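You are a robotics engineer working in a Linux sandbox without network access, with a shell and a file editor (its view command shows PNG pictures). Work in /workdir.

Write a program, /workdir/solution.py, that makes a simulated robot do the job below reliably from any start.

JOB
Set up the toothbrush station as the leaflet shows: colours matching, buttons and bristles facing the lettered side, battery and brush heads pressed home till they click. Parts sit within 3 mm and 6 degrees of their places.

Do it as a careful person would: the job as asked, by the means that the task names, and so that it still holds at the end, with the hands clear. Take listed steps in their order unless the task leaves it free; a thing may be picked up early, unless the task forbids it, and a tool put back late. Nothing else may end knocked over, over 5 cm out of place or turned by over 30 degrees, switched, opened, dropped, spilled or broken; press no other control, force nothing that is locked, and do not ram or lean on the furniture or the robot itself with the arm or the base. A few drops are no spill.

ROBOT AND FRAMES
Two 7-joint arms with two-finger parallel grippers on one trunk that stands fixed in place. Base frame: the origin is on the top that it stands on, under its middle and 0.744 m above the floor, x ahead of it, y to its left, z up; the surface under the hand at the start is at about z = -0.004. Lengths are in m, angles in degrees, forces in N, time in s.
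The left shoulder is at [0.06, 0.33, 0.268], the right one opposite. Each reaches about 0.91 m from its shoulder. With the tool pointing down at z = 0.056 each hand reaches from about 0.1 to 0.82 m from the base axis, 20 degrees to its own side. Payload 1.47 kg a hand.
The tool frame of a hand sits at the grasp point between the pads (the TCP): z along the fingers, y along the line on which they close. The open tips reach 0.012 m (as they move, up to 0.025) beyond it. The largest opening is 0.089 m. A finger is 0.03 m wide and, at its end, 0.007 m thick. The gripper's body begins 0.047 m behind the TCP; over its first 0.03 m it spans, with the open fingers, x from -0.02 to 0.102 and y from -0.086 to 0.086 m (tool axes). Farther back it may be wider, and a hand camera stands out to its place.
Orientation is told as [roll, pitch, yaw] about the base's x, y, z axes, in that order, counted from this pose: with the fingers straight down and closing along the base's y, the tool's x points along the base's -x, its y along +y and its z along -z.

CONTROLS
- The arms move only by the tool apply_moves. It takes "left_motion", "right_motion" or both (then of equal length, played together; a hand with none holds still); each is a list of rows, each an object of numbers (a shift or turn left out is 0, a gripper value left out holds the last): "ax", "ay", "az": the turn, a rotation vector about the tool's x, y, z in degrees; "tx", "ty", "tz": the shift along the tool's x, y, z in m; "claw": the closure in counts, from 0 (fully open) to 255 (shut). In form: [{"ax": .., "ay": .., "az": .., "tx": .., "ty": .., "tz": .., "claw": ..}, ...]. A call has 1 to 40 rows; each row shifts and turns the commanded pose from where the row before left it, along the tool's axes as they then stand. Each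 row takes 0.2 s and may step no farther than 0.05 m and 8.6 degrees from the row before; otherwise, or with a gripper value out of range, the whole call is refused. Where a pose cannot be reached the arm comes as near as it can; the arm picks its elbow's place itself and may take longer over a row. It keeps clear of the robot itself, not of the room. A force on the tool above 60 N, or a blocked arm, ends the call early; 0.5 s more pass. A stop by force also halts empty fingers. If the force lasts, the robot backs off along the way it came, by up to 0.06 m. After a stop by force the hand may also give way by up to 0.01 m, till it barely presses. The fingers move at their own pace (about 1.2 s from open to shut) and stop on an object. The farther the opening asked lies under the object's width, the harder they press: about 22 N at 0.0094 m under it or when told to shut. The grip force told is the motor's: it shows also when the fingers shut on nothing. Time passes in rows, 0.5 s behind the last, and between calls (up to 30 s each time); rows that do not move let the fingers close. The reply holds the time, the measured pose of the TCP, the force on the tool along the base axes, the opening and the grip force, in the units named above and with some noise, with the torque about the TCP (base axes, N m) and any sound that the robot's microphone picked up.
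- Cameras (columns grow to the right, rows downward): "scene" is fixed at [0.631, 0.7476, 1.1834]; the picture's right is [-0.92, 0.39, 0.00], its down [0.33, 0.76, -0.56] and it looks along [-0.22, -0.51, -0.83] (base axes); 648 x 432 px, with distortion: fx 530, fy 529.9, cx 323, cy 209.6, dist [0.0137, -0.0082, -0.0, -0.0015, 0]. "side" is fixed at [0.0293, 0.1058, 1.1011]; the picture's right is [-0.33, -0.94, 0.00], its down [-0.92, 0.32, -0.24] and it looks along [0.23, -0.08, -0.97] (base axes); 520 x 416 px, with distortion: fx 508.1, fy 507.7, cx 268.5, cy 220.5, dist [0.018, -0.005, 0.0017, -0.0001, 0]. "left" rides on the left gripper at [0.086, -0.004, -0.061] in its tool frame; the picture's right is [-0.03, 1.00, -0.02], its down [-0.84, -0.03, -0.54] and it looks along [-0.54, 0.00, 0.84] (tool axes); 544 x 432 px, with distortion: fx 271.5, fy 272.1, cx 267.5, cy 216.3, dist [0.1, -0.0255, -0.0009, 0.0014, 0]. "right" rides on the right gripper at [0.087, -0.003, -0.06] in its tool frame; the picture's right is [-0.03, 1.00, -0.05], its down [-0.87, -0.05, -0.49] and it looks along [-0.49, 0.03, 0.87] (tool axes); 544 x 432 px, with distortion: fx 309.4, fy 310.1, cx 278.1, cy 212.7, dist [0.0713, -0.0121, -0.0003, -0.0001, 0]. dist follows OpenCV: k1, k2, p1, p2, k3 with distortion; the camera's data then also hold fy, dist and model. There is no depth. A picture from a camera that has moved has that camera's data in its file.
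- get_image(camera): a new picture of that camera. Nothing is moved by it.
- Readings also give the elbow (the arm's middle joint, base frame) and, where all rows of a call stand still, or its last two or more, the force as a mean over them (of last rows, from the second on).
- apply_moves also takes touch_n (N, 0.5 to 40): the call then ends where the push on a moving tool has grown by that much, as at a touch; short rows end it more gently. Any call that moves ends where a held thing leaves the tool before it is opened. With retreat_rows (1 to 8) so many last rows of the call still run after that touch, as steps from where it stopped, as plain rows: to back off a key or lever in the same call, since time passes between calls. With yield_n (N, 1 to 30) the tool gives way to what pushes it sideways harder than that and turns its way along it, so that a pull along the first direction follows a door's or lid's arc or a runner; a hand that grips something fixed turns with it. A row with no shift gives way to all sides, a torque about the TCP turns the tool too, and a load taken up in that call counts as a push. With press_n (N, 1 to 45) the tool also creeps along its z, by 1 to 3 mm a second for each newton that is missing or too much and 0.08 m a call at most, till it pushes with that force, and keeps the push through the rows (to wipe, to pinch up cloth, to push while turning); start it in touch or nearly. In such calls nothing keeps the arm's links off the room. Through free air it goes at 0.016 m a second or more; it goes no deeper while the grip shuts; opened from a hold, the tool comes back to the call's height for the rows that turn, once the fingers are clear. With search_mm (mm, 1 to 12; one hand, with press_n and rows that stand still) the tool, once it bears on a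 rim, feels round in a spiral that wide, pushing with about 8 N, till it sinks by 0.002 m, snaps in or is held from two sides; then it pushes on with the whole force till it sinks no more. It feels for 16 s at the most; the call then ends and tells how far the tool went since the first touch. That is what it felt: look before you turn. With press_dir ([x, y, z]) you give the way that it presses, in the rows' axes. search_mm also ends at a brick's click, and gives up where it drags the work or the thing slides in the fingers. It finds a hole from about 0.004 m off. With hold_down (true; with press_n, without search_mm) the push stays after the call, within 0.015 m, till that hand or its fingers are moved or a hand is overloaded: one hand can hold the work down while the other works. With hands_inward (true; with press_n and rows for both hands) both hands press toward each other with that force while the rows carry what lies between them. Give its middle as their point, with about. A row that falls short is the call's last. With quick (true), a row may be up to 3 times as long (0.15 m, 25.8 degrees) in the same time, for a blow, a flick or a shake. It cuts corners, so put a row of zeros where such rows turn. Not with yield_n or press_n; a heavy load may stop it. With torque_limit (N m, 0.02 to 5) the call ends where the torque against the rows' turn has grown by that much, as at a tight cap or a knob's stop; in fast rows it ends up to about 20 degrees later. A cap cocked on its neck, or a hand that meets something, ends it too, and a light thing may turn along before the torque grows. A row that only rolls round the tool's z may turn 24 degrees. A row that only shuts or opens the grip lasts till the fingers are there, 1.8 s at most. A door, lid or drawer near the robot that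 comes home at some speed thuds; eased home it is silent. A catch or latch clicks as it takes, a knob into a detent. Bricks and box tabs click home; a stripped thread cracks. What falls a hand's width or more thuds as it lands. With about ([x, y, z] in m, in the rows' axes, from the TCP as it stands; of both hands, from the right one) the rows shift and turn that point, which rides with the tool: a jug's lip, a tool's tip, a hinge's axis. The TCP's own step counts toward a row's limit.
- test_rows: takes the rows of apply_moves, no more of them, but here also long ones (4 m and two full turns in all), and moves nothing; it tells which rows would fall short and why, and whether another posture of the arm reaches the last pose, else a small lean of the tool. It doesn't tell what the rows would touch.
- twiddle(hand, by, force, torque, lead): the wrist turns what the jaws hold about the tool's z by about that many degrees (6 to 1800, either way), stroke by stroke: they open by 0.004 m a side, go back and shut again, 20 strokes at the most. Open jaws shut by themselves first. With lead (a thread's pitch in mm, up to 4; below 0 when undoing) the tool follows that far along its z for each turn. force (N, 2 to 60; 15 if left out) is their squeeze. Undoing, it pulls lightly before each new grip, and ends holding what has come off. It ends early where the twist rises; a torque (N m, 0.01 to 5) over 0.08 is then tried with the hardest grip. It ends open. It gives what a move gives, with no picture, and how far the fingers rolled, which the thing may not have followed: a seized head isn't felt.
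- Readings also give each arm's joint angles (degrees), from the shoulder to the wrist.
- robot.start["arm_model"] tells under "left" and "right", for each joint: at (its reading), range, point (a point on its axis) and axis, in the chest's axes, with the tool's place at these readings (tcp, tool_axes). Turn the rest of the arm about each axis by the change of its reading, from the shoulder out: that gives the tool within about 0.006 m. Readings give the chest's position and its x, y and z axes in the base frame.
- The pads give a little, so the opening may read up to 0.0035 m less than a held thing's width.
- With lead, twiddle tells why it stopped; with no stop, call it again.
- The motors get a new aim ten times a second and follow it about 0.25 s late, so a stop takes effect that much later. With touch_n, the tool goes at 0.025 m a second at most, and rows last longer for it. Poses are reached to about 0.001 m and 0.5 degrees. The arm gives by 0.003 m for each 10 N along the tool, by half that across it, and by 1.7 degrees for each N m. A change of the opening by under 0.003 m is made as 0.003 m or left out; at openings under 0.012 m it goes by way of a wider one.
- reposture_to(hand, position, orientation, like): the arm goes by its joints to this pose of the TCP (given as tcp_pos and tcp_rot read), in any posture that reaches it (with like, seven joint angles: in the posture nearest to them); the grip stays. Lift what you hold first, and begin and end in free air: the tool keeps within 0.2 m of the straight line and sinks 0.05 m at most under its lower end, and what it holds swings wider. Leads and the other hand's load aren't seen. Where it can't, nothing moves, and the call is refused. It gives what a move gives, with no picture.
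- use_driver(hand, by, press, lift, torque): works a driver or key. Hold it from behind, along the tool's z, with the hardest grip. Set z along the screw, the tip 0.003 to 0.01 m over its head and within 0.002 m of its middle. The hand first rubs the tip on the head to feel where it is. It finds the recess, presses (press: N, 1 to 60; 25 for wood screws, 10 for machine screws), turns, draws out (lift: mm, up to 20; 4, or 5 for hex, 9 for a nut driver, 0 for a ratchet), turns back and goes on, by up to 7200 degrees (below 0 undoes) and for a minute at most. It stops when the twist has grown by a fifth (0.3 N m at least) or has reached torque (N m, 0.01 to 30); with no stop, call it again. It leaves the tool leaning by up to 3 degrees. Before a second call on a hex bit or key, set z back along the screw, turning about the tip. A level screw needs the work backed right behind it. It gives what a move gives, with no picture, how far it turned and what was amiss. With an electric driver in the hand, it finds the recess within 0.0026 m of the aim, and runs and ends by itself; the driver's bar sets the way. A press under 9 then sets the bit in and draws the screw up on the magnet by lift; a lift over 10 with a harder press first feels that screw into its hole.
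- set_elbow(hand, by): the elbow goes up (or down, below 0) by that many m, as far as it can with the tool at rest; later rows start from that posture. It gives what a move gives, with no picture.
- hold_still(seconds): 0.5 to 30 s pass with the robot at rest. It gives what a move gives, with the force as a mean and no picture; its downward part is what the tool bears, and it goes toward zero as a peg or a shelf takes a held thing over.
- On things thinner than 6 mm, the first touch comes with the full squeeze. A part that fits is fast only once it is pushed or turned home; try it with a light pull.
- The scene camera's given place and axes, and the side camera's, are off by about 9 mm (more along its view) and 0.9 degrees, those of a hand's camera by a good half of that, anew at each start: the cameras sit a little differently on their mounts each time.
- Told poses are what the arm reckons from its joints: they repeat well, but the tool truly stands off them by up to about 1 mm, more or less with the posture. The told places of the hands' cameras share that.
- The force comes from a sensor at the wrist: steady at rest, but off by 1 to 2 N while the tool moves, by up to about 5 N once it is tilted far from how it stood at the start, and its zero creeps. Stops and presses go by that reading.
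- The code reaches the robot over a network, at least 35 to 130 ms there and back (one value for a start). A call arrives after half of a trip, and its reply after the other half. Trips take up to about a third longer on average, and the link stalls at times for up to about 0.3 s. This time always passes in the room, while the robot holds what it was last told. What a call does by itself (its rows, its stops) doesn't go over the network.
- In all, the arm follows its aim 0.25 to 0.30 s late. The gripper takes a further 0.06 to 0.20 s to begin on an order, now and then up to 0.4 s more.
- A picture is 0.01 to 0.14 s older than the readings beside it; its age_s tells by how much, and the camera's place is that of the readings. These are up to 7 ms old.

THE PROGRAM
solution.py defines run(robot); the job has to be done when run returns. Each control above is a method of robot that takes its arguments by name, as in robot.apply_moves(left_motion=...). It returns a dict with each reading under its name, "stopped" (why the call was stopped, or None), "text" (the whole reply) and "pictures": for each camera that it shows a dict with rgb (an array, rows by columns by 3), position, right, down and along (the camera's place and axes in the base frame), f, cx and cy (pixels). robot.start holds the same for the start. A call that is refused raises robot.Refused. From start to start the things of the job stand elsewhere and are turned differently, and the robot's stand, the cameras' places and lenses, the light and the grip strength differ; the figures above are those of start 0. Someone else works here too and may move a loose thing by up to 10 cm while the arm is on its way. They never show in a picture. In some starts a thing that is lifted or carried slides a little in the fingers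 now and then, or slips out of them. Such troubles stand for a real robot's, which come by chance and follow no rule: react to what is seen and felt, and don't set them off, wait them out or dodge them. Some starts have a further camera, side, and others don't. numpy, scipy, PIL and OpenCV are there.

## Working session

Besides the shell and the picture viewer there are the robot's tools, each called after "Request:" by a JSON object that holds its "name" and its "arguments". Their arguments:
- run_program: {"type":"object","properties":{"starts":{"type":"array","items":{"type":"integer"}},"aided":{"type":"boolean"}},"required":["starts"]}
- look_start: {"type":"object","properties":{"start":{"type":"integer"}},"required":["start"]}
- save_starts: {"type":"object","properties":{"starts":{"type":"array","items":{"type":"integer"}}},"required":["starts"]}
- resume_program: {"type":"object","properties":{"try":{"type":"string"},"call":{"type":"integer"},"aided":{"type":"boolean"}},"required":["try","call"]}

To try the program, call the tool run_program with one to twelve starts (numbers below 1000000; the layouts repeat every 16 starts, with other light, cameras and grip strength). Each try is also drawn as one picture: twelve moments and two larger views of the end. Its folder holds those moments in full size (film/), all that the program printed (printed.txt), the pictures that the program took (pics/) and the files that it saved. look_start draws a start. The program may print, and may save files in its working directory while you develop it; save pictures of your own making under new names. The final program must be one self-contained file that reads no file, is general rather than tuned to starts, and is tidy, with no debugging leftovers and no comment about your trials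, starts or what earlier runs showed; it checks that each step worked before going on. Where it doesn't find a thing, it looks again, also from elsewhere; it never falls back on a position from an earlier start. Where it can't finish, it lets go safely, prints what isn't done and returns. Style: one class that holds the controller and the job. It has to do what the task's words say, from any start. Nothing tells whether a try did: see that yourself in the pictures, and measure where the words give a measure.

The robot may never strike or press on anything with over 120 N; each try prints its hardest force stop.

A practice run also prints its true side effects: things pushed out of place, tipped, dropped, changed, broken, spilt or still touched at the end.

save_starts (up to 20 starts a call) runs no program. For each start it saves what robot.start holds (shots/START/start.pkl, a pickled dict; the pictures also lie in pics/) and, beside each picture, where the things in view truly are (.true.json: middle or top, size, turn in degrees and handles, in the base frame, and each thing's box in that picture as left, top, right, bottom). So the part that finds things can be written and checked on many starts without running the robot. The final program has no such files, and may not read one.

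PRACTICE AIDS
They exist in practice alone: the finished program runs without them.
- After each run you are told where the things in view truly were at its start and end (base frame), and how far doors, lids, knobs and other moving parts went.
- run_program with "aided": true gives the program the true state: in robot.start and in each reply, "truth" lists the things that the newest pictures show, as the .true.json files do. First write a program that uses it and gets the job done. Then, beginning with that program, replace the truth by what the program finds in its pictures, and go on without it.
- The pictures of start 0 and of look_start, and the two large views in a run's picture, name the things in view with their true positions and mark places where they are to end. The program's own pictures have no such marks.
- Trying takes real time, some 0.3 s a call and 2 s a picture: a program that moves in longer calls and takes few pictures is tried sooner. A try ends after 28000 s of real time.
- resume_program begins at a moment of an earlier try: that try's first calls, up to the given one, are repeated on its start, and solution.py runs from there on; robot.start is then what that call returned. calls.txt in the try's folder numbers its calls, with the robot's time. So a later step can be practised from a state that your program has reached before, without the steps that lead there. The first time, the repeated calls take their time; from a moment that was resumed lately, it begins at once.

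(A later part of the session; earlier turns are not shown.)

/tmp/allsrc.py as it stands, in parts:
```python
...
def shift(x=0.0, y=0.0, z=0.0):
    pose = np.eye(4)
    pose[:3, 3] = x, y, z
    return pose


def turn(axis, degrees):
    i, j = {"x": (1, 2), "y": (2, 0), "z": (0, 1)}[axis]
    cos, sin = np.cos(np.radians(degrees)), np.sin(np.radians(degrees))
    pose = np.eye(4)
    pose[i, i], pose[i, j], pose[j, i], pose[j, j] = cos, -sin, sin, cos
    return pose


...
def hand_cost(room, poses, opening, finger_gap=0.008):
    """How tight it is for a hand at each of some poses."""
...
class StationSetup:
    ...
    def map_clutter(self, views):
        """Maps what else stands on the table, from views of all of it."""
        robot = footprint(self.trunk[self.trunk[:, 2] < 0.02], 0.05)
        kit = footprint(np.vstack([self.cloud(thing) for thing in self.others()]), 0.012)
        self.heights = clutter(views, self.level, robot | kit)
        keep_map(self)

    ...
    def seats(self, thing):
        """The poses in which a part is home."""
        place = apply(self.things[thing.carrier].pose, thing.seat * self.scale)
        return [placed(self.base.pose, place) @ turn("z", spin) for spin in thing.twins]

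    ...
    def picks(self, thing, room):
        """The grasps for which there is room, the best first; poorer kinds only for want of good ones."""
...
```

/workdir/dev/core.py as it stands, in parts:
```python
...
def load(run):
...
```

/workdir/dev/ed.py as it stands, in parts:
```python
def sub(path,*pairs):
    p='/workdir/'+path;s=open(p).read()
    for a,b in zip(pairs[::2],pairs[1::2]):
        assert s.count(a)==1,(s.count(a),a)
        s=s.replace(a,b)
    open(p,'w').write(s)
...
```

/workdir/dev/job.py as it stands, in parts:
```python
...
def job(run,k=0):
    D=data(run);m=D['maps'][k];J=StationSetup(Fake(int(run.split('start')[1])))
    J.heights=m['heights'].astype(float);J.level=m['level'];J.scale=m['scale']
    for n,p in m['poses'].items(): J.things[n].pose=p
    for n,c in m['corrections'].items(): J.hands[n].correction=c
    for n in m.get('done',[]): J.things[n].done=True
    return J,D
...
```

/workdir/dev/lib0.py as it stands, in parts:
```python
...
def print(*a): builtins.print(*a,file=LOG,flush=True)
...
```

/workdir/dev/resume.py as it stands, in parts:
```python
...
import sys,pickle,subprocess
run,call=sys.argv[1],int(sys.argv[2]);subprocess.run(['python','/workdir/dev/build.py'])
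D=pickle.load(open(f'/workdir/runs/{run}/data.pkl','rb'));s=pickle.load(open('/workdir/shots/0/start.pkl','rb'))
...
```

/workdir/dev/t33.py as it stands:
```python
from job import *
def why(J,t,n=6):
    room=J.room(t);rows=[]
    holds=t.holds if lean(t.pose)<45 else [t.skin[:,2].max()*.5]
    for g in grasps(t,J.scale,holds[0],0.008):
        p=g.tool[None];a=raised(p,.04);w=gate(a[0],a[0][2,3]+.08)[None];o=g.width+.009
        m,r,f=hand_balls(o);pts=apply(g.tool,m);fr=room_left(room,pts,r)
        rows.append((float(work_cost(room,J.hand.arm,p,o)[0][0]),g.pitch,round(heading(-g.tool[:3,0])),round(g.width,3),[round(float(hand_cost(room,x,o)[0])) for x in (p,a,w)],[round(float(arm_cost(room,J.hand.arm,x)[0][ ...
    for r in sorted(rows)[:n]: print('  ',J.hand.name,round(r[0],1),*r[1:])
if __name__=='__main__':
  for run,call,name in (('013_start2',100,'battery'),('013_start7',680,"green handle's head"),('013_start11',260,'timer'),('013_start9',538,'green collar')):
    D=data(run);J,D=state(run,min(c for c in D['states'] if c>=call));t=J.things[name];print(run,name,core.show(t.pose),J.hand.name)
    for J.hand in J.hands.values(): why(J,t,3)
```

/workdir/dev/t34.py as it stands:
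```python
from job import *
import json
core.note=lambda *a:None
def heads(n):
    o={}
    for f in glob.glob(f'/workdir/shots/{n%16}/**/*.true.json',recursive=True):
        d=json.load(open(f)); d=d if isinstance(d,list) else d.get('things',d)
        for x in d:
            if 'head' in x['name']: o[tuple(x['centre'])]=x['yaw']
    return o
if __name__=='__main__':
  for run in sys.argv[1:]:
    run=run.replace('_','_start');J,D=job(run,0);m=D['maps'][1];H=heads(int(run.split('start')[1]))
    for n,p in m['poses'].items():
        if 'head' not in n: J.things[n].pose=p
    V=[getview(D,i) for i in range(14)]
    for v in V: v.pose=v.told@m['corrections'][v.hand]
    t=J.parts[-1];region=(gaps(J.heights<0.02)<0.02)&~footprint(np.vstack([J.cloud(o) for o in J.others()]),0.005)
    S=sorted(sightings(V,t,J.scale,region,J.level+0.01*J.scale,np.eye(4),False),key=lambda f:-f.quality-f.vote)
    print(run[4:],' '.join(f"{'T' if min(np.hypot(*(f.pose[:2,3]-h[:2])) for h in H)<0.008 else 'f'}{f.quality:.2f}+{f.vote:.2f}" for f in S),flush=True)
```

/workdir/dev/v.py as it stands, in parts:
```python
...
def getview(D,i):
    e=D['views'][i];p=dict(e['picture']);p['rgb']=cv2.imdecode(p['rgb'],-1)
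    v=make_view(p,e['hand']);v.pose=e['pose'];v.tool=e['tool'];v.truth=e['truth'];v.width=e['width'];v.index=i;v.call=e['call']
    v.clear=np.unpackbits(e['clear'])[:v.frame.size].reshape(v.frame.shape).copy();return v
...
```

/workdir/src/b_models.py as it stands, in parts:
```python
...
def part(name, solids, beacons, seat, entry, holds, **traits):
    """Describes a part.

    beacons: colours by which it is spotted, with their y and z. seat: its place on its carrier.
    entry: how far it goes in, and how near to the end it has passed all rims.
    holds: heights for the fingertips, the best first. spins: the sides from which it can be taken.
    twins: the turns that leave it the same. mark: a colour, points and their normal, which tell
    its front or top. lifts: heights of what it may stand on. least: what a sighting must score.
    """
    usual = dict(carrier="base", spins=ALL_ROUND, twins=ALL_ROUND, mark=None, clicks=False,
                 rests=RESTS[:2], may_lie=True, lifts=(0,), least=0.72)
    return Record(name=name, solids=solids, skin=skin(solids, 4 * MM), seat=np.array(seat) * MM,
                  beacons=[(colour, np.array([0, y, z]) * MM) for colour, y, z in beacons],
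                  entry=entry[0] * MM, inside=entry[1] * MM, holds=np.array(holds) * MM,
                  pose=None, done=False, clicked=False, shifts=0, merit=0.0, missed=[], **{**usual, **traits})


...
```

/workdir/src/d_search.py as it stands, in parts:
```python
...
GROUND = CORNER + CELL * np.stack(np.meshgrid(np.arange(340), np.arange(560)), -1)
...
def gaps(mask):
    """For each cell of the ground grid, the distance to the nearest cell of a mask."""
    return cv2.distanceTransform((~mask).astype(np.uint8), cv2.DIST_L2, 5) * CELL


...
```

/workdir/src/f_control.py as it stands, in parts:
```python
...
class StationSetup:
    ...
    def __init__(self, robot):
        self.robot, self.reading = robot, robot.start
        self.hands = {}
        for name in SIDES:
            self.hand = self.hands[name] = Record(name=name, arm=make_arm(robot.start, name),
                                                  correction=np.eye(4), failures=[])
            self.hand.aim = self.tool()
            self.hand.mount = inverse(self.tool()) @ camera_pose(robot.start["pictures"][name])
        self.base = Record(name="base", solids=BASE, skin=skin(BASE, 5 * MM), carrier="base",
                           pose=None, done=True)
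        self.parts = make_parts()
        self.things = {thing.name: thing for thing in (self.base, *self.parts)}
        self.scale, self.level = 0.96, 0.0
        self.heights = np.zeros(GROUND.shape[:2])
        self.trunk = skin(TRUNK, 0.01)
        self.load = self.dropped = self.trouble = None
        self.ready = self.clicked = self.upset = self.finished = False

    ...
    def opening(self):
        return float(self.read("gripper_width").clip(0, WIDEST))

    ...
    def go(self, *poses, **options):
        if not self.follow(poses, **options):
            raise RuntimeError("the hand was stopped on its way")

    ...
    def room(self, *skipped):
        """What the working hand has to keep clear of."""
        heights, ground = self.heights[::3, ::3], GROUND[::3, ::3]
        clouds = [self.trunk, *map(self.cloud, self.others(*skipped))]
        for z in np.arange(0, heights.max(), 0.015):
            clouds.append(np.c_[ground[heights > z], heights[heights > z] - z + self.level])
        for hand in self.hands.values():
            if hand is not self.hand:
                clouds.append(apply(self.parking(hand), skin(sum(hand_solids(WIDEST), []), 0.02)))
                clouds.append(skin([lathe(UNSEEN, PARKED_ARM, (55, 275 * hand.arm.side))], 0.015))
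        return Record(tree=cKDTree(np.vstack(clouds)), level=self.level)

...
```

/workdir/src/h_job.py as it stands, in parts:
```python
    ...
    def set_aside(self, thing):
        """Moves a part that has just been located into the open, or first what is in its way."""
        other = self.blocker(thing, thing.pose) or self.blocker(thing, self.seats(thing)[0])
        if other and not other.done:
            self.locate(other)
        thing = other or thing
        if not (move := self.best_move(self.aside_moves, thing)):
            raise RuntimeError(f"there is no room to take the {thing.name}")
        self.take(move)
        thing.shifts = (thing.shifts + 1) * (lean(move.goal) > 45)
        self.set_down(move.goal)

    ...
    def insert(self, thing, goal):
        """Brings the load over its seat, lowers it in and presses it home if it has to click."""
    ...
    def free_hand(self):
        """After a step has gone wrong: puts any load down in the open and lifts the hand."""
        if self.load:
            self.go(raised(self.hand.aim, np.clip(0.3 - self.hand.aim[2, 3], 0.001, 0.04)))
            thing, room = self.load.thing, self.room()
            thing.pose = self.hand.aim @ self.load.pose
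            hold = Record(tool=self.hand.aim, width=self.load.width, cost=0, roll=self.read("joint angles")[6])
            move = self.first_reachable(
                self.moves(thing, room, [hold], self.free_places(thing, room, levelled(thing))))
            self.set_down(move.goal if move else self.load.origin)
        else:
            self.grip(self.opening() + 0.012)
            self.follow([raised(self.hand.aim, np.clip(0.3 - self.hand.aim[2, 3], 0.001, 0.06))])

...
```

View /workdir/viz/v.png

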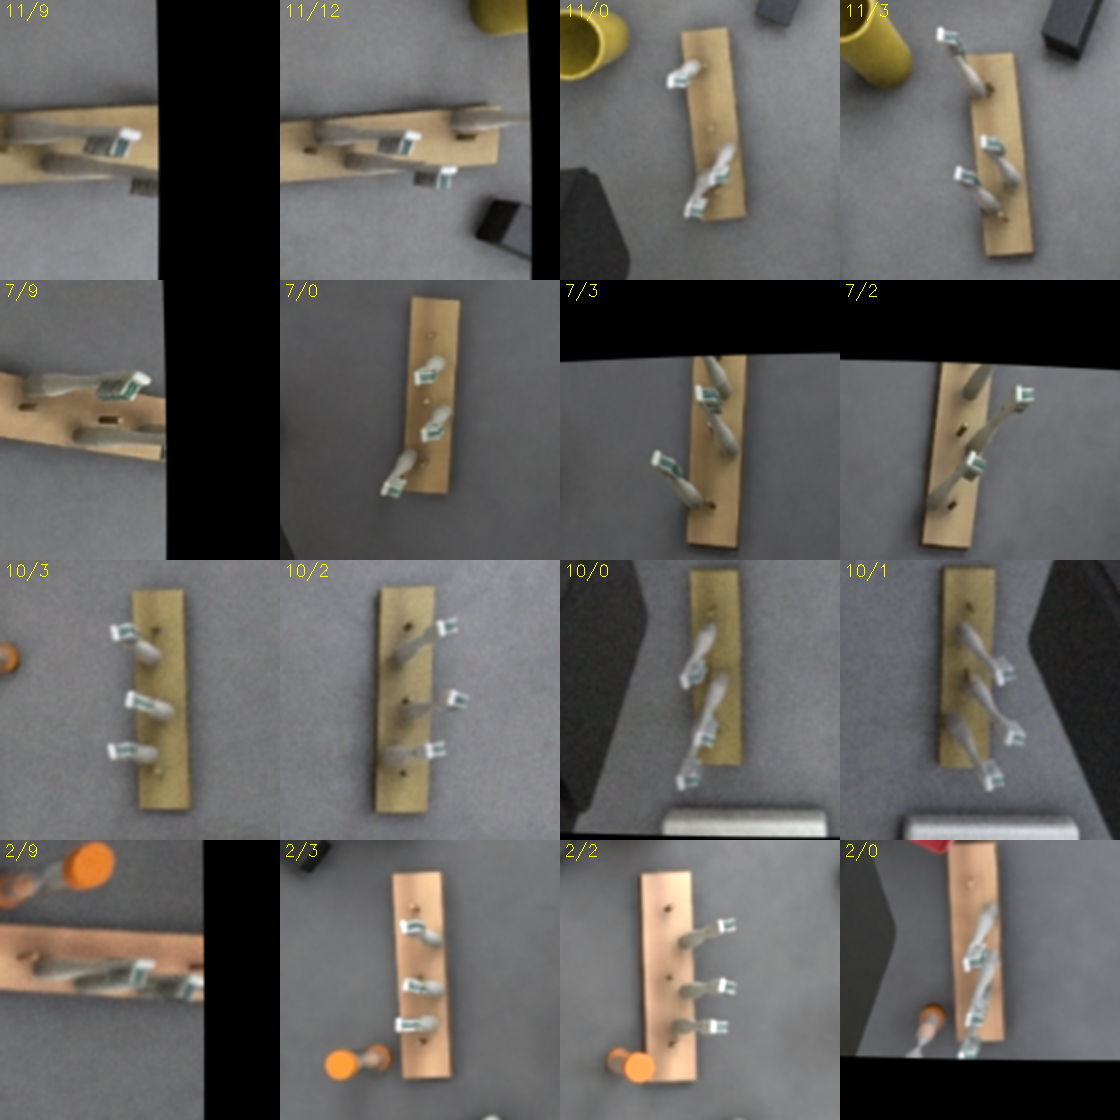

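```bash
cd /workdir && python dev/v.py 013_start14 map 1 && cat src/d_search.py
```

```text
# ---------------------------------------------------------------- finding things

DOUBT = 0.3  # a sighting is sure when it scores so much more than it must
CELL = 0.0025
CORNER = np.array([0.0, -0.7])
GROUND = CORNER + CELL * np.stack(np.meshgrid(np.arange(340), np.arange(560)), -1)


def sweep(views, colour, z):
    """A colour's amount in each view over the ground grid on the level z, and where it is seen."""
    grid = np.array([[CELL, 0, CORNER[0]], [0, CELL, CORNER[1]], [0, 0, z], [0, 0, 1]])
    size, flags = GROUND.shape[1::-1], cv2.INTER_LINEAR | cv2.WARP_INVERSE_MAP
    for view in views:
        warp = view.lens @ inverse(view.pose)[:3] @ grid
        ahead = GROUND @ view.pose[:2, 2] + (z * UP - view.pose[:3, 3]) @ view.pose[:3, 2] > 0.03
        seen = (cv2.warpPerspective(view.clear, warp, size, flags=flags) * ahead).astype(np.float32)
        yield cv2.warpPerspective(colour_map(view, colour), warp, size, flags=flags) * seen, seen


def footprint(points, margin):
    """The cells of the ground grid that lie within a margin of points."""
    cells = np.rint((points[:, :2] - CORNER) / CELL).astype(int)
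    cells = cells[((cells >= 0) & (cells < GROUND.shape[1::-1])).all(1)]
    mask = np.zeros(GROUND.shape[:2], bool)
    mask[cells[:, 1], cells[:, 0]] = True
    return gaps(mask) <= margin


def gaps(mask):
    """For each cell of the ground grid, the distance to the nearest cell of a mask."""
    return cv2.distanceTransform((~mask).astype(np.uint8), cv2.DIST_L2, 5) * CELL


def spots(views, colour, size, region, z, count):
    """The places where the views agree best on a blob of this colour and size, with their votes."""
    total, weight = 0.0, 0.7
    for amount, seen in sweep(views, colour, z):
        inner, outer = (cv2.blur(amount, (width, width)) / (cv2.blur(seen, (width, width)) + 1e-3)
                        for width in (int(0.8 * size / CELL) | 1, int(3 * size / CELL) | 1))
        total, weight = total + np.sqrt(np.clip(inner - outer, 0, 1)) * seen, weight + seen
    votes = cv2.GaussianBlur(total / weight, (0, 0), 0.2 * size / CELL)
    peaks = (votes == ndimage.maximum_filter(votes, 9)) & (votes > 0.12) & region
    return sorted(zip(GROUND[peaks], votes[peaks]), key=lambda spot: -spot[1])[:count]


def in_sight(view, points):
    pixels, depths = project(view, points)
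    return (depths > 0.02) & (sample(view.clear, pixels)[0] > 0)


def best_views(views, point, count):
    """The nearest views that show a point."""
    showing = [view for view in views if in_sight(view, point[None])[0]]
    return sorted(showing, key=lambda view: np.linalg.norm(view.pose[:3, 3] - point))[:count]


def mark_evidence(views, thing, pose, scale):
    """Above zero where a thing's mark shows at this pose, below zero where it is missed."""
    if thing.mark is None:
        return 0.0
    colour, points, normal = thing.mark
    total = 0.0
    for view, spin in itertools.product(views, {0, 180} & set(thing.twins)):
        face = pose @ turn("z", spin)
        places = apply(face, points * scale)
        facing = unit(view.pose[:3, 3] - places[0]) @ face[:3, :3] @ normal
        if facing > 0.2 and in_sight(view, places).all():
            amounts = sample(colour_map(view, colour), project(view, places)[0])
            total += facing * (np.percentile(amounts, 92 if colour in TINTS else 40) - 0.25)
    return total / max(len(views), 1)


def right_way_up(views, thing, pose, scale):
    """Of a pose and its upside-down twin, the one at which the thing's mark shows."""
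    if thing.mark is None or len(thing.twins) == 1 or (lean(pose) < 45 and not thing.mark[2][2]):
        return pose
    twin = pose @ shift(z=thing.skin[:, 2].max() * scale) @ turn("x", 180)
    return max(pose, twin, key=lambda trial: mark_evidence(views, thing, trial, scale))


def sightings(views, thing, scale, region, level, rotation, uneven):
    """Fits of a thing that rests, tipped so and turned any way, on a level within a region.

    Where the thing or the ground is uneven, it may lie aslant.
    """
    rest = resting(thing, rotation, scale, (0, 0, level))
    yaws = range(0, 360 // (len(thing.twins) if abs(rotation[2, 2]) > 0.5 else 1), 30)
    for colour, point in thing.beacons[:1] if lean(rotation) < 45 else thing.beacons:
        pivot = point * scale
        beacon = apply(rest, pivot)
        size = 7 * MM if colour == "bristles" else np.ptp(thing.skin[:, :2], axis=0).mean() * scale
        spread = np.array([2 + 100 * size, 2 + 100 * size, 0, 0, 0, 12 * (len(yaws) > 1)])
        for spot, vote in spots(views, colour, size, region, beacon[2], 4 if colour in HUES else 8):
            near = best_views(views, np.r_[spot, beacon[2]], 5)
            trials = [fit_pose(near[:3], thing.solids,
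                               shift(*spot) @ turn("z", yaw) @ shift(*-beacon[:2]) @ rest,
                               scale, spread, pivot, rounds=1) for yaw in yaws]
            best = max(trials, key=lambda fit: fit.quality + mark_evidence(near, thing, fit.pose, scale))
            fit = fit_pose(near, thing.solids, best.pose, scale, spread / 2, pivot)
            if uneven and lean(rotation) > 45:
                aslant = fit_pose(near, thing.solids, fit.pose, scale, (2, 2, 4, 7, 7, 3), pivot)
                fit = aslant if aslant.quality > fit.quality + 0.12 else fit
            yield altered(fit, pose=right_way_up(views, thing, fit.pose, scale), vote=vote)


def find_base(views, level):
    """A rough pose of the station base, from its row of coloured sockets."""
    best, least = None, 0.03
    for (first, _), (middle, _), (last, _) in itertools.product(
            *(spots(views, colour, 0.04, True, level + 0.035, 8) for colour in SOCKETS)):
        error = (np.linalg.norm(middle - (first + last) / 2)
                 + abs(np.linalg.norm(last - first) - 0.115))
        if error < least:
            least = error
            best = (shift(*(first + middle + last) / 3, level) @ turn("z", heading(last - first))
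                    @ shift(*-np.array(SOCKETS["pink"]) * MM))
    return best


def clutter(views, level, known):
    """Heights that are enough for all else on the table, outside the known cells.

    What is narrow is taken to be flat, what is bulky to be tall, and paper to lean back.
    """
    table, dim, white = (amount / (seen + 0.3) for amount, seen in (
        np.sum(list(sweep(views, colour, level)), axis=0) for colour in ("table", "dim", "white")))
    labels, _ = ndimage.label((table + 0.45 * dim > 0.22) | known)
    covered = labels != np.bincount(labels[labels > 0]).argmax()
    covered &= ~known
    bulky = covered & (gaps(gaps(~covered) > 0.04) < 0.065)
    paper = cv2.blur(white * bulky, (15, 15)) > 0.6 * cv2.blur(bulky * 1.0, (15, 15))
    tall = np.where(paper, np.minimum(0.03 + 2.5 * gaps(~bulky), 0.29), 0.29)
    return np.where(bulky, tall, 0.012 * covered)
```

View /workdir/viz/v.png

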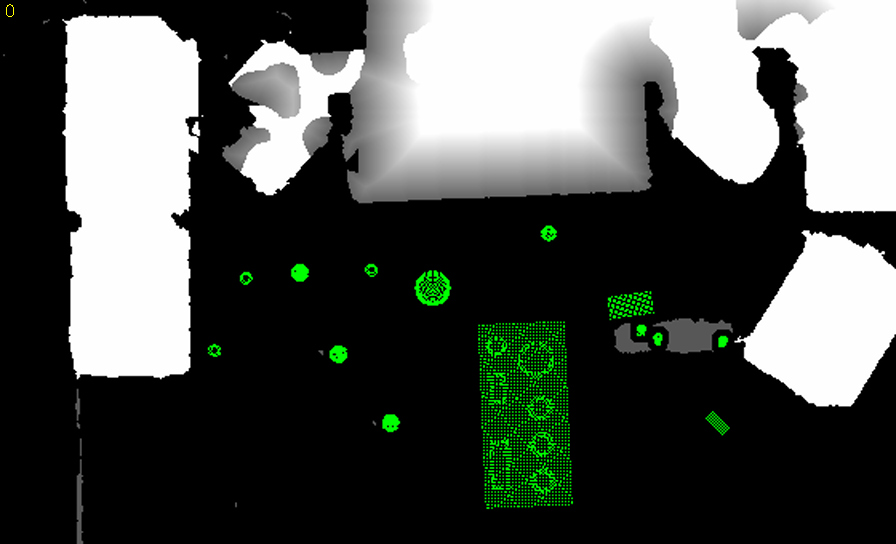

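```bash
cd /workdir && ls shots/14 shots/14/* | head -30; python - <<'E'
import json,glob
s=set()
for f in glob.glob('/workdir/shots/14/**/*.true.json',recursive=True):
    d=json.load(open(f)); d=d if isinstance(d,list) else d.get('things',d)
    for x in d: s.add((x['name'],tuple(x['centre']),tuple(x['size']),x['yaw']))
for x in sorted(s): print(x)
E
python dev/v.py 013_start14 views 0 1
```

```text
shots/14/start.pkl

shots/14:
pics
start.pkl

shots/14/pics:
000_left.json
000_left.png
000_left.true.json
000_right.json
000_right.png
000_right.true.json
000_scene.json
000_scene.png
000_scene.true.json
000_side.json
000_side.png
000_side.true.json
('battery pack', (0.374, -0.287, 0.004), (0.067, 0.021, 0.032), -82.0)
('blue brush collar', (0.303, 0.364, -0.002), (0.018, 0.018, 0.008), 110.0)
('blue toothbrush handle', (0.189, 0.09, 0.071), (0.026, 0.026, 0.155), -97.0)
('brush head', (0.316, -0.431, 0.043), (0.013, 0.017, 0.077), -102.0)
('brush head', (0.32, -0.33, 0.043), (0.013, 0.017, 0.077), -104.0)
('brush head', (0.334, -0.305, 0.043), (0.013, 0.017, 0.077), -100.0)
('floss box', (0.188, -0.423, 0.016), (0.038, 0.015, 0.044), 43.0)
('green brush collar', (0.431, 0.12, -0.002), (0.018, 0.018, 0.008), 91.0)
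('green toothbrush handle', (0.424, 0.231, 0.071), (0.026, 0.026, 0.155), -99.0)
('laundry detergent', (0.633, -0.428, 0.135), (0.165, 0.092, 0.283), -131.0)
('lid', (0.633, -0.428, 0.26), (0.058, 0.058, 0.04), -131.0)
('pink brush collar', (0.417, 0.315, -0.002), (0.018, 0.018, 0.008), -7.0)
('pink toothbrush handle', (0.296, 0.17, 0.071), (0.026, 0.026, 0.155), -52.0)
('rinse cup', (0.4, 0.023, 0.03), (0.053, 0.052, 0.072), -107.0)
('sand timer', (0.486, -0.159, 0.032), (0.022, 0.022, 0.076), 149.0)
('station base', (0.202, -0.122, 0.016), (0.286, 0.133, 0.044), 2.0)
```

View /workdir/viz/v.png

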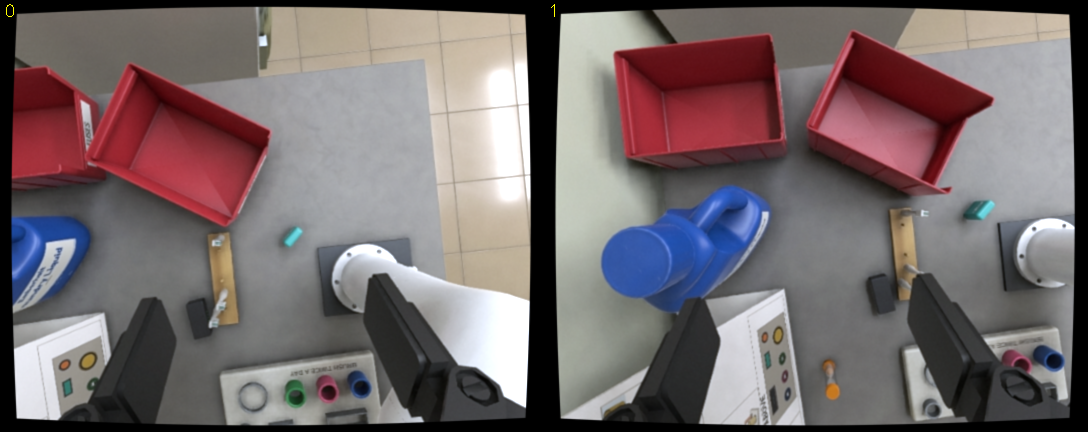

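```bash
cd /workdir && python - <<'E'
import json,glob,collections,numpy as np
s=collections.defaultdict(set)
for f in glob.glob('/workdir/shots/*/pics/*.true.json'):
    d=json.load(open(f)); d=d if isinstance(d,list) else d.get('things',d)
    for x in d: s[x['name']].add((f.split('/')[3],tuple(x['centre']),tuple(x['size']),x['yaw']))
for k,v in s.items():
    if not any(w in k for w in ('brush','floss','timer','cup','station','battery')):
        print(k,len(v),np.min([x[2] for x in v],0),np.max([x[2] for x in v],0),[(x[0],x[1][:2]) for x in sorted(v)][:16])
E
cat /tmp/bash_jobs.1000/a18c29c054df/stdout | tail -3; sed -n 1,75p src/c_vision.py
```

```text
lid 18 [0.058 0.058 0.009] [0.185 0.112 0.04 ] [('0', (0.73, -0.21)), ('1', (0.64, 0.386)), ('10', (0.665, -0.318)), ('12', (0.694, -0.406)), ('13', (0.684, -0.256)), ('14', (0.633, -0.428)), ('15', (0.684, -0.327)), ('17', (0.666, -0.27)), ('18', (0.727, -0.29)), ('19', (0.685, -0.184)), ('2', (0.727, -0.29)), ('3', (0.685, -0.184)), ('4', (0.705, -0.323)), ('5', (0.669, -0.406)), ('6', (0.595, 0.401)), ('6', (0.621, -0.303))]
leaflet 14 [0.388 0.178 0.245] [0.431 0.197 0.272] [('0', (0.663, 0.107)), ('1', (0.563, 0.043)), ('10', (0.61, 0.067)), ('11', (0.588, -0.116)), ('12', (0.647, -0.073)), ('15', (0.638, 0.081)), ('16', (0.663, 0.107)), ('18', (0.636, 0.073)), ('19', (0.625, 0.138)), ('2', (0.636, 0.073)), ('3', (0.625, 0.138)), ('5', (0.634, -0.062)), ('7', (0.665, -0.149)), ('9', (0.632, -0.084))]
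laundry detergent 8 [0.165 0.092 0.283] [0.165 0.092 0.283] [('10', (0.665, -0.318)), ('13', (0.684, -0.256)), ('14', (0.633, -0.428)), ('16', (0.73, -0.21)), ('17', (0.666, -0.27)), ('4', (0.705, -0.323)), ('8', (0.676, -0.394)), ('9', (0.61, -0.439))]
parts bin 1 [0.14  0.252 0.116] [0.14  0.252 0.116] [('11', (0.391, -0.644))]
start5 106 bat r10/53 A bat r0|tim r1/-15|flo r9/-30|cup r3|han l1|han l1/-15|han l2/-15|col l1|col l1|col l1|hea r1|hea r2|hea r2 |
start0 102 bat r7/-30 A bat r1|tim r0|flo r0|cup r3/-30|han l1|han l2/15|han l1/15|col l1|col l1|col l1|hea l2|hea r2|hea r1 |
start9 83 bat r7/-30 A bat r4|tim l1|flo r2|cup r1|han l1|han l2|han l3/-15|col l1|col l1|col l6/-15|hea r2/-15|hea r2/-15|hea r2/-15 |
# ---------------------------------------------------------------- pictures

def camera_pose(picture):
    pose = shift(*picture["position"])
    axes = np.array([picture["right"], picture["down"], picture["along"]], float).T
    pose[:3, :3] = Rotation.from_matrix(axes).as_matrix()
    return pose


def make_view(picture, hand):
    """A picture freed of lens distortion and colour cast, with its camera."""
    rgb = np.asarray(picture["rgb"], np.float32)
    lens = np.array([[picture["f"], 0, picture["cx"]],
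                     [0, picture.get("fy", picture["f"]), picture["cy"]], [0, 0, 1]], float)
    maps = cv2.initUndistortRectifyMap(lens, np.array(picture.get("dist", np.zeros(5)), float),
                                       None, lens, rgb.shape[1::-1], cv2.CV_32FC1)
    image = cv2.GaussianBlur(cv2.remap(rgb, *maps, cv2.INTER_CUBIC), (0, 0), 0.6).clip(0, 255)
    frame = cv2.remap(np.ones(rgb.shape[:2], np.uint8), *maps, cv2.INTER_NEAREST)
    frame = cv2.erode(frame, np.ones((7, 7), np.uint8), borderValue=0)
    pixels = cv2.blur(rgb, (5, 5))[::5, ::5].reshape(-1, 3) + 1
    greys = pixels[(pixels.min(1) > 0.6 * pixels.max(1)) & (pixels.max(1) > 40)]
    if len(greys) > 100:
        image /= np.median(greys / greys.mean(1, keepdims=True), axis=0)
    told = camera_pose(picture)
    return Record(hand=hand, image=image, lens=lens, told=told, pose=told, frame=frame,
                  clear=frame, maps={})


def project(view, points):
    """Pixels and depths of points of the base frame."""
    q = (points - view.pose[:3, 3]) @ view.pose[:3, :3] @ view.lens.T
    return q[..., :2] / np.maximum(q[..., 2:], 1e-3), q[..., 2]


def sample(image, pixels):
    pixels = np.atleast_3d(pixels.T).T.astype(np.float32)
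    return cv2.remap(image, pixels[..., 0], pixels[..., 1], cv2.INTER_LINEAR)


def blank(view, mask, points, margin):
    """Clears in a mask what the hull of some points covers."""
    pixels, depths = project(view, points)
    pixels = pixels[depths > 0.01]
    if len(pixels) > 2:
        hull = cv2.convexHull(np.round(pixels).astype(np.int32))
        cv2.fillConvexPoly(mask, hull, 0)
        cv2.polylines(mask, [hull], True, 0, 2 * margin + 1)


def ramp(values, low, high):
    return np.clip((values - low) / (high - low), 0, 1)


def colour_map(view, colour):
    """How much each pixel is of a colour; for "light" and "dark" only differences count."""
    if colour not in view.maps:
        view.maps[colour] = colour_amounts(view, colour).astype(np.float32)
    return view.maps[colour]


def colour_amounts(view, colour):
    if colour in TINTS:
        tint = view.image @ np.float32(TINTS[colour])
        return ramp(tint - cv2.GaussianBlur(tint, (0, 0), 6).clip(0), 0.25, 1)
    hue, saturation, value = cv2.split(cv2.cvtColor(view.image, cv2.COLOR_RGB2HSV))
    saturation *= value / (value + 8)
    if colour in HUES:
        middle, width, vivid = HUES[colour]
        return ramp(np.abs(wrap(hue - middle)), width + 8, width) * ramp(saturation, vivid / 2, vivid)
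    if colour == "white":
        return ramp(saturation, 0.34, 0.2)
    if colour == "black":
        darker = cv2.morphologyEx(colour_map(view, "dark"), cv2.MORPH_TOPHAT, np.ones((75, 75)))
        return (ramp(darker, 0.3, 1.3) * colour_map(view, "white") + colour_map(view, "dim")) / 2
    if colour == "pale":
```

```bash
cd /workdir && cat dev/ed.py && cat > /tmp/e1.py <<'E'
import sys; sys.path.insert(0,'/workdir/dev')
from ed import *
sub('src/d_search.py',"< 0.065)","< 0.058)")
sub('src/b_models.py',"pose=None, done=False, clicked=False, shifts=0, merit=0.0, missed=[], **{**usual, **traits})","pose=None, done=False, clicked=False, cramped=False, shifts=0, merit=0.0, missed=[],\n                  **{**usual, **traits})")
sub('src/f_control.py',"pose=None, done=True)","pose=None, done=True, cramped=False)")
sub('src/f_control.py','''        """What the working hand has to keep clear of."""
        heights, ground = self.heights[::3, ::3], GROUND[::3, ::3]
''','''        """What the working hand has to keep clear of; by a cramped part, it feels its way instead."""
        heights, ground = self.heights[::3, ::3], GROUND[::3, ::3]
        if any(thing.cramped for thing in skipped):
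            heights = np.minimum(heights, 0.095 + 3 * gaps(heights < 0.1))
''')
sub('src/f_control.py','''        if self.load:
            self.go(*way)
''','''        if self.load or hand_cost(self.room(), goal[None], self.opening())[0] > 4:
            self.go(*way)
''')
sub('src/h_job.py','''            raise RuntimeError(f"there is no room to take''','''            thing.cramped = True
            raise RuntimeError(f"there is no room to take''')
E
python /tmp/e1.py && cat dev/t17.py | head -20
```

```text
def sub(path,*pairs):
    p='/workdir/'+path;s=open(p).read()
    for a,b in zip(pairs[::2],pairs[1::2]):
        assert s.count(a)==1,(s.count(a),a)
        s=s.replace(a,b)
    open(p,'w').write(s)
def between(path,start,end,new):
    p='/workdir/'+path;s=open(p).read()
    a=s.index(start);b=s.index(end,a+1)
    open(p,'w').write(s[:a]+new+s[b:])
from v import *
import core
P={t.name:t for t in make_parts()}
def model(x):
    n=x['name']
    for k,m in (('battery','battery'),('timer','timer'),('floss','floss'),('cup','cup'),('head',"blue handle's head")):
        if k in n: return P[m]
    if 'handle' in n or 'collar' in n: return P[n.split()[0]+' '+n.split()[-1]]
def true_pose(x,s):
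    t=model(x);return shift(*x['centre'])@turn('z',x['yaw'])@shift(z=-t.skin[:,2].max()/2*s)
def masked(D,i,s):
    v=getview(D,i)
    seen={}
    for j in range(i+1):
        for x in D['views'][j]['truth']:
            if model(x) and ('head' not in x['name'] or j==i): seen[x['name']+(str(x['centre']) if 'head' in x['name'] else '')]=x
    for x in seen.values():
        sk=model(x).skin
        if 'handle' in x['name'] and x['centre'][2]<0.105: sk=sk[sk[:,2]>0.022]
        blank(v,v.clear,apply(true_pose(x,s),sk*s),4)
```

```bash
cd /workdir && cat > /tmp/e1.py <<'E'
import sys; sys.path.insert(0,'/workdir/dev')
from ed import *
sub('src/f_control.py','''        """What the working hand has to keep clear of; by a cramped part, it feels its way instead."""
        heights, ground = self.heights[::3, ::3], GROUND[::3, ::3]
        if any(thing.cramped for thing in skipped):
            heights = np.minimum(heights, 0.095 + 3 * gaps(heights < 0.1))
''','''        """What the working hand has to keep clear of; to a cramped part it may feel its way."""
        heights = self.heights
        if any(thing.cramped for thing in skipped):
            heights = np.minimum(heights, 0.11 + gaps(heights < 0.1))
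        heights, ground = heights[::3, ::3], GROUND[::3, ::3]
''')
E
python /tmp/e1.py && cat dev/core.py | head -5; cat > dev/t39.py <<'E'
from t34 import *
from t33 import why
run='013_start14';J,D=job(run,1);H=heads(14);m=D['maps'][1]
V=[getview(D,i) for i in range(14)]
for v in V: v.pose=v.told@m['corrections'][v.hand]
J.map_clutter(V)
for t,(c,yaw) in zip(J.parts[-3:],H.items()): t.pose=shift(c[0],c[1],J.level+.01*J.scale)@turn('z',yaw)
for t in J.parts[:-1]: t.pose=J.seats(t)[0];t.done=True
t=J.parts[-1]
for t.cramped in (False,True): print([(round(p.cost,1),p.pitch,round(p.spin),p.hold) for p in J.picks(t,J.room(t))[:6]])
E
python dev/build.py; cd dev && python t39.py
```

```text
import sys,glob,pickle,time
sys.path.insert(0,'/workdir/dev')
open('/tmp/allsrc.py','w').write(''.join(open(_f).read() for _f in sorted(glob.glob('/workdir/src/[a-y]_*.py'))));exec(compile(open('/tmp/allsrc.py').read(),'/tmp/allsrc.py','exec'))
from show import mosaic
from truth import truth
1936 lines
[]
[(np.float64(2.8), 0, 0, np.float64(0.07100000000000001)), (np.float64(3.1), 0, 0, np.float64(0.07100000000000001)), (np.float64(3.4), 15, 0, np.float64(0.07100000000000001)), (np.float64(3.5), -15, -180, np.float64(0.07100000000000001)), (np.float64(3.6), 15, 0, np.float64(0.07100000000000001)), (np.float64(3.6), -15, -180, np.float64(0.07100000000000001))]
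```

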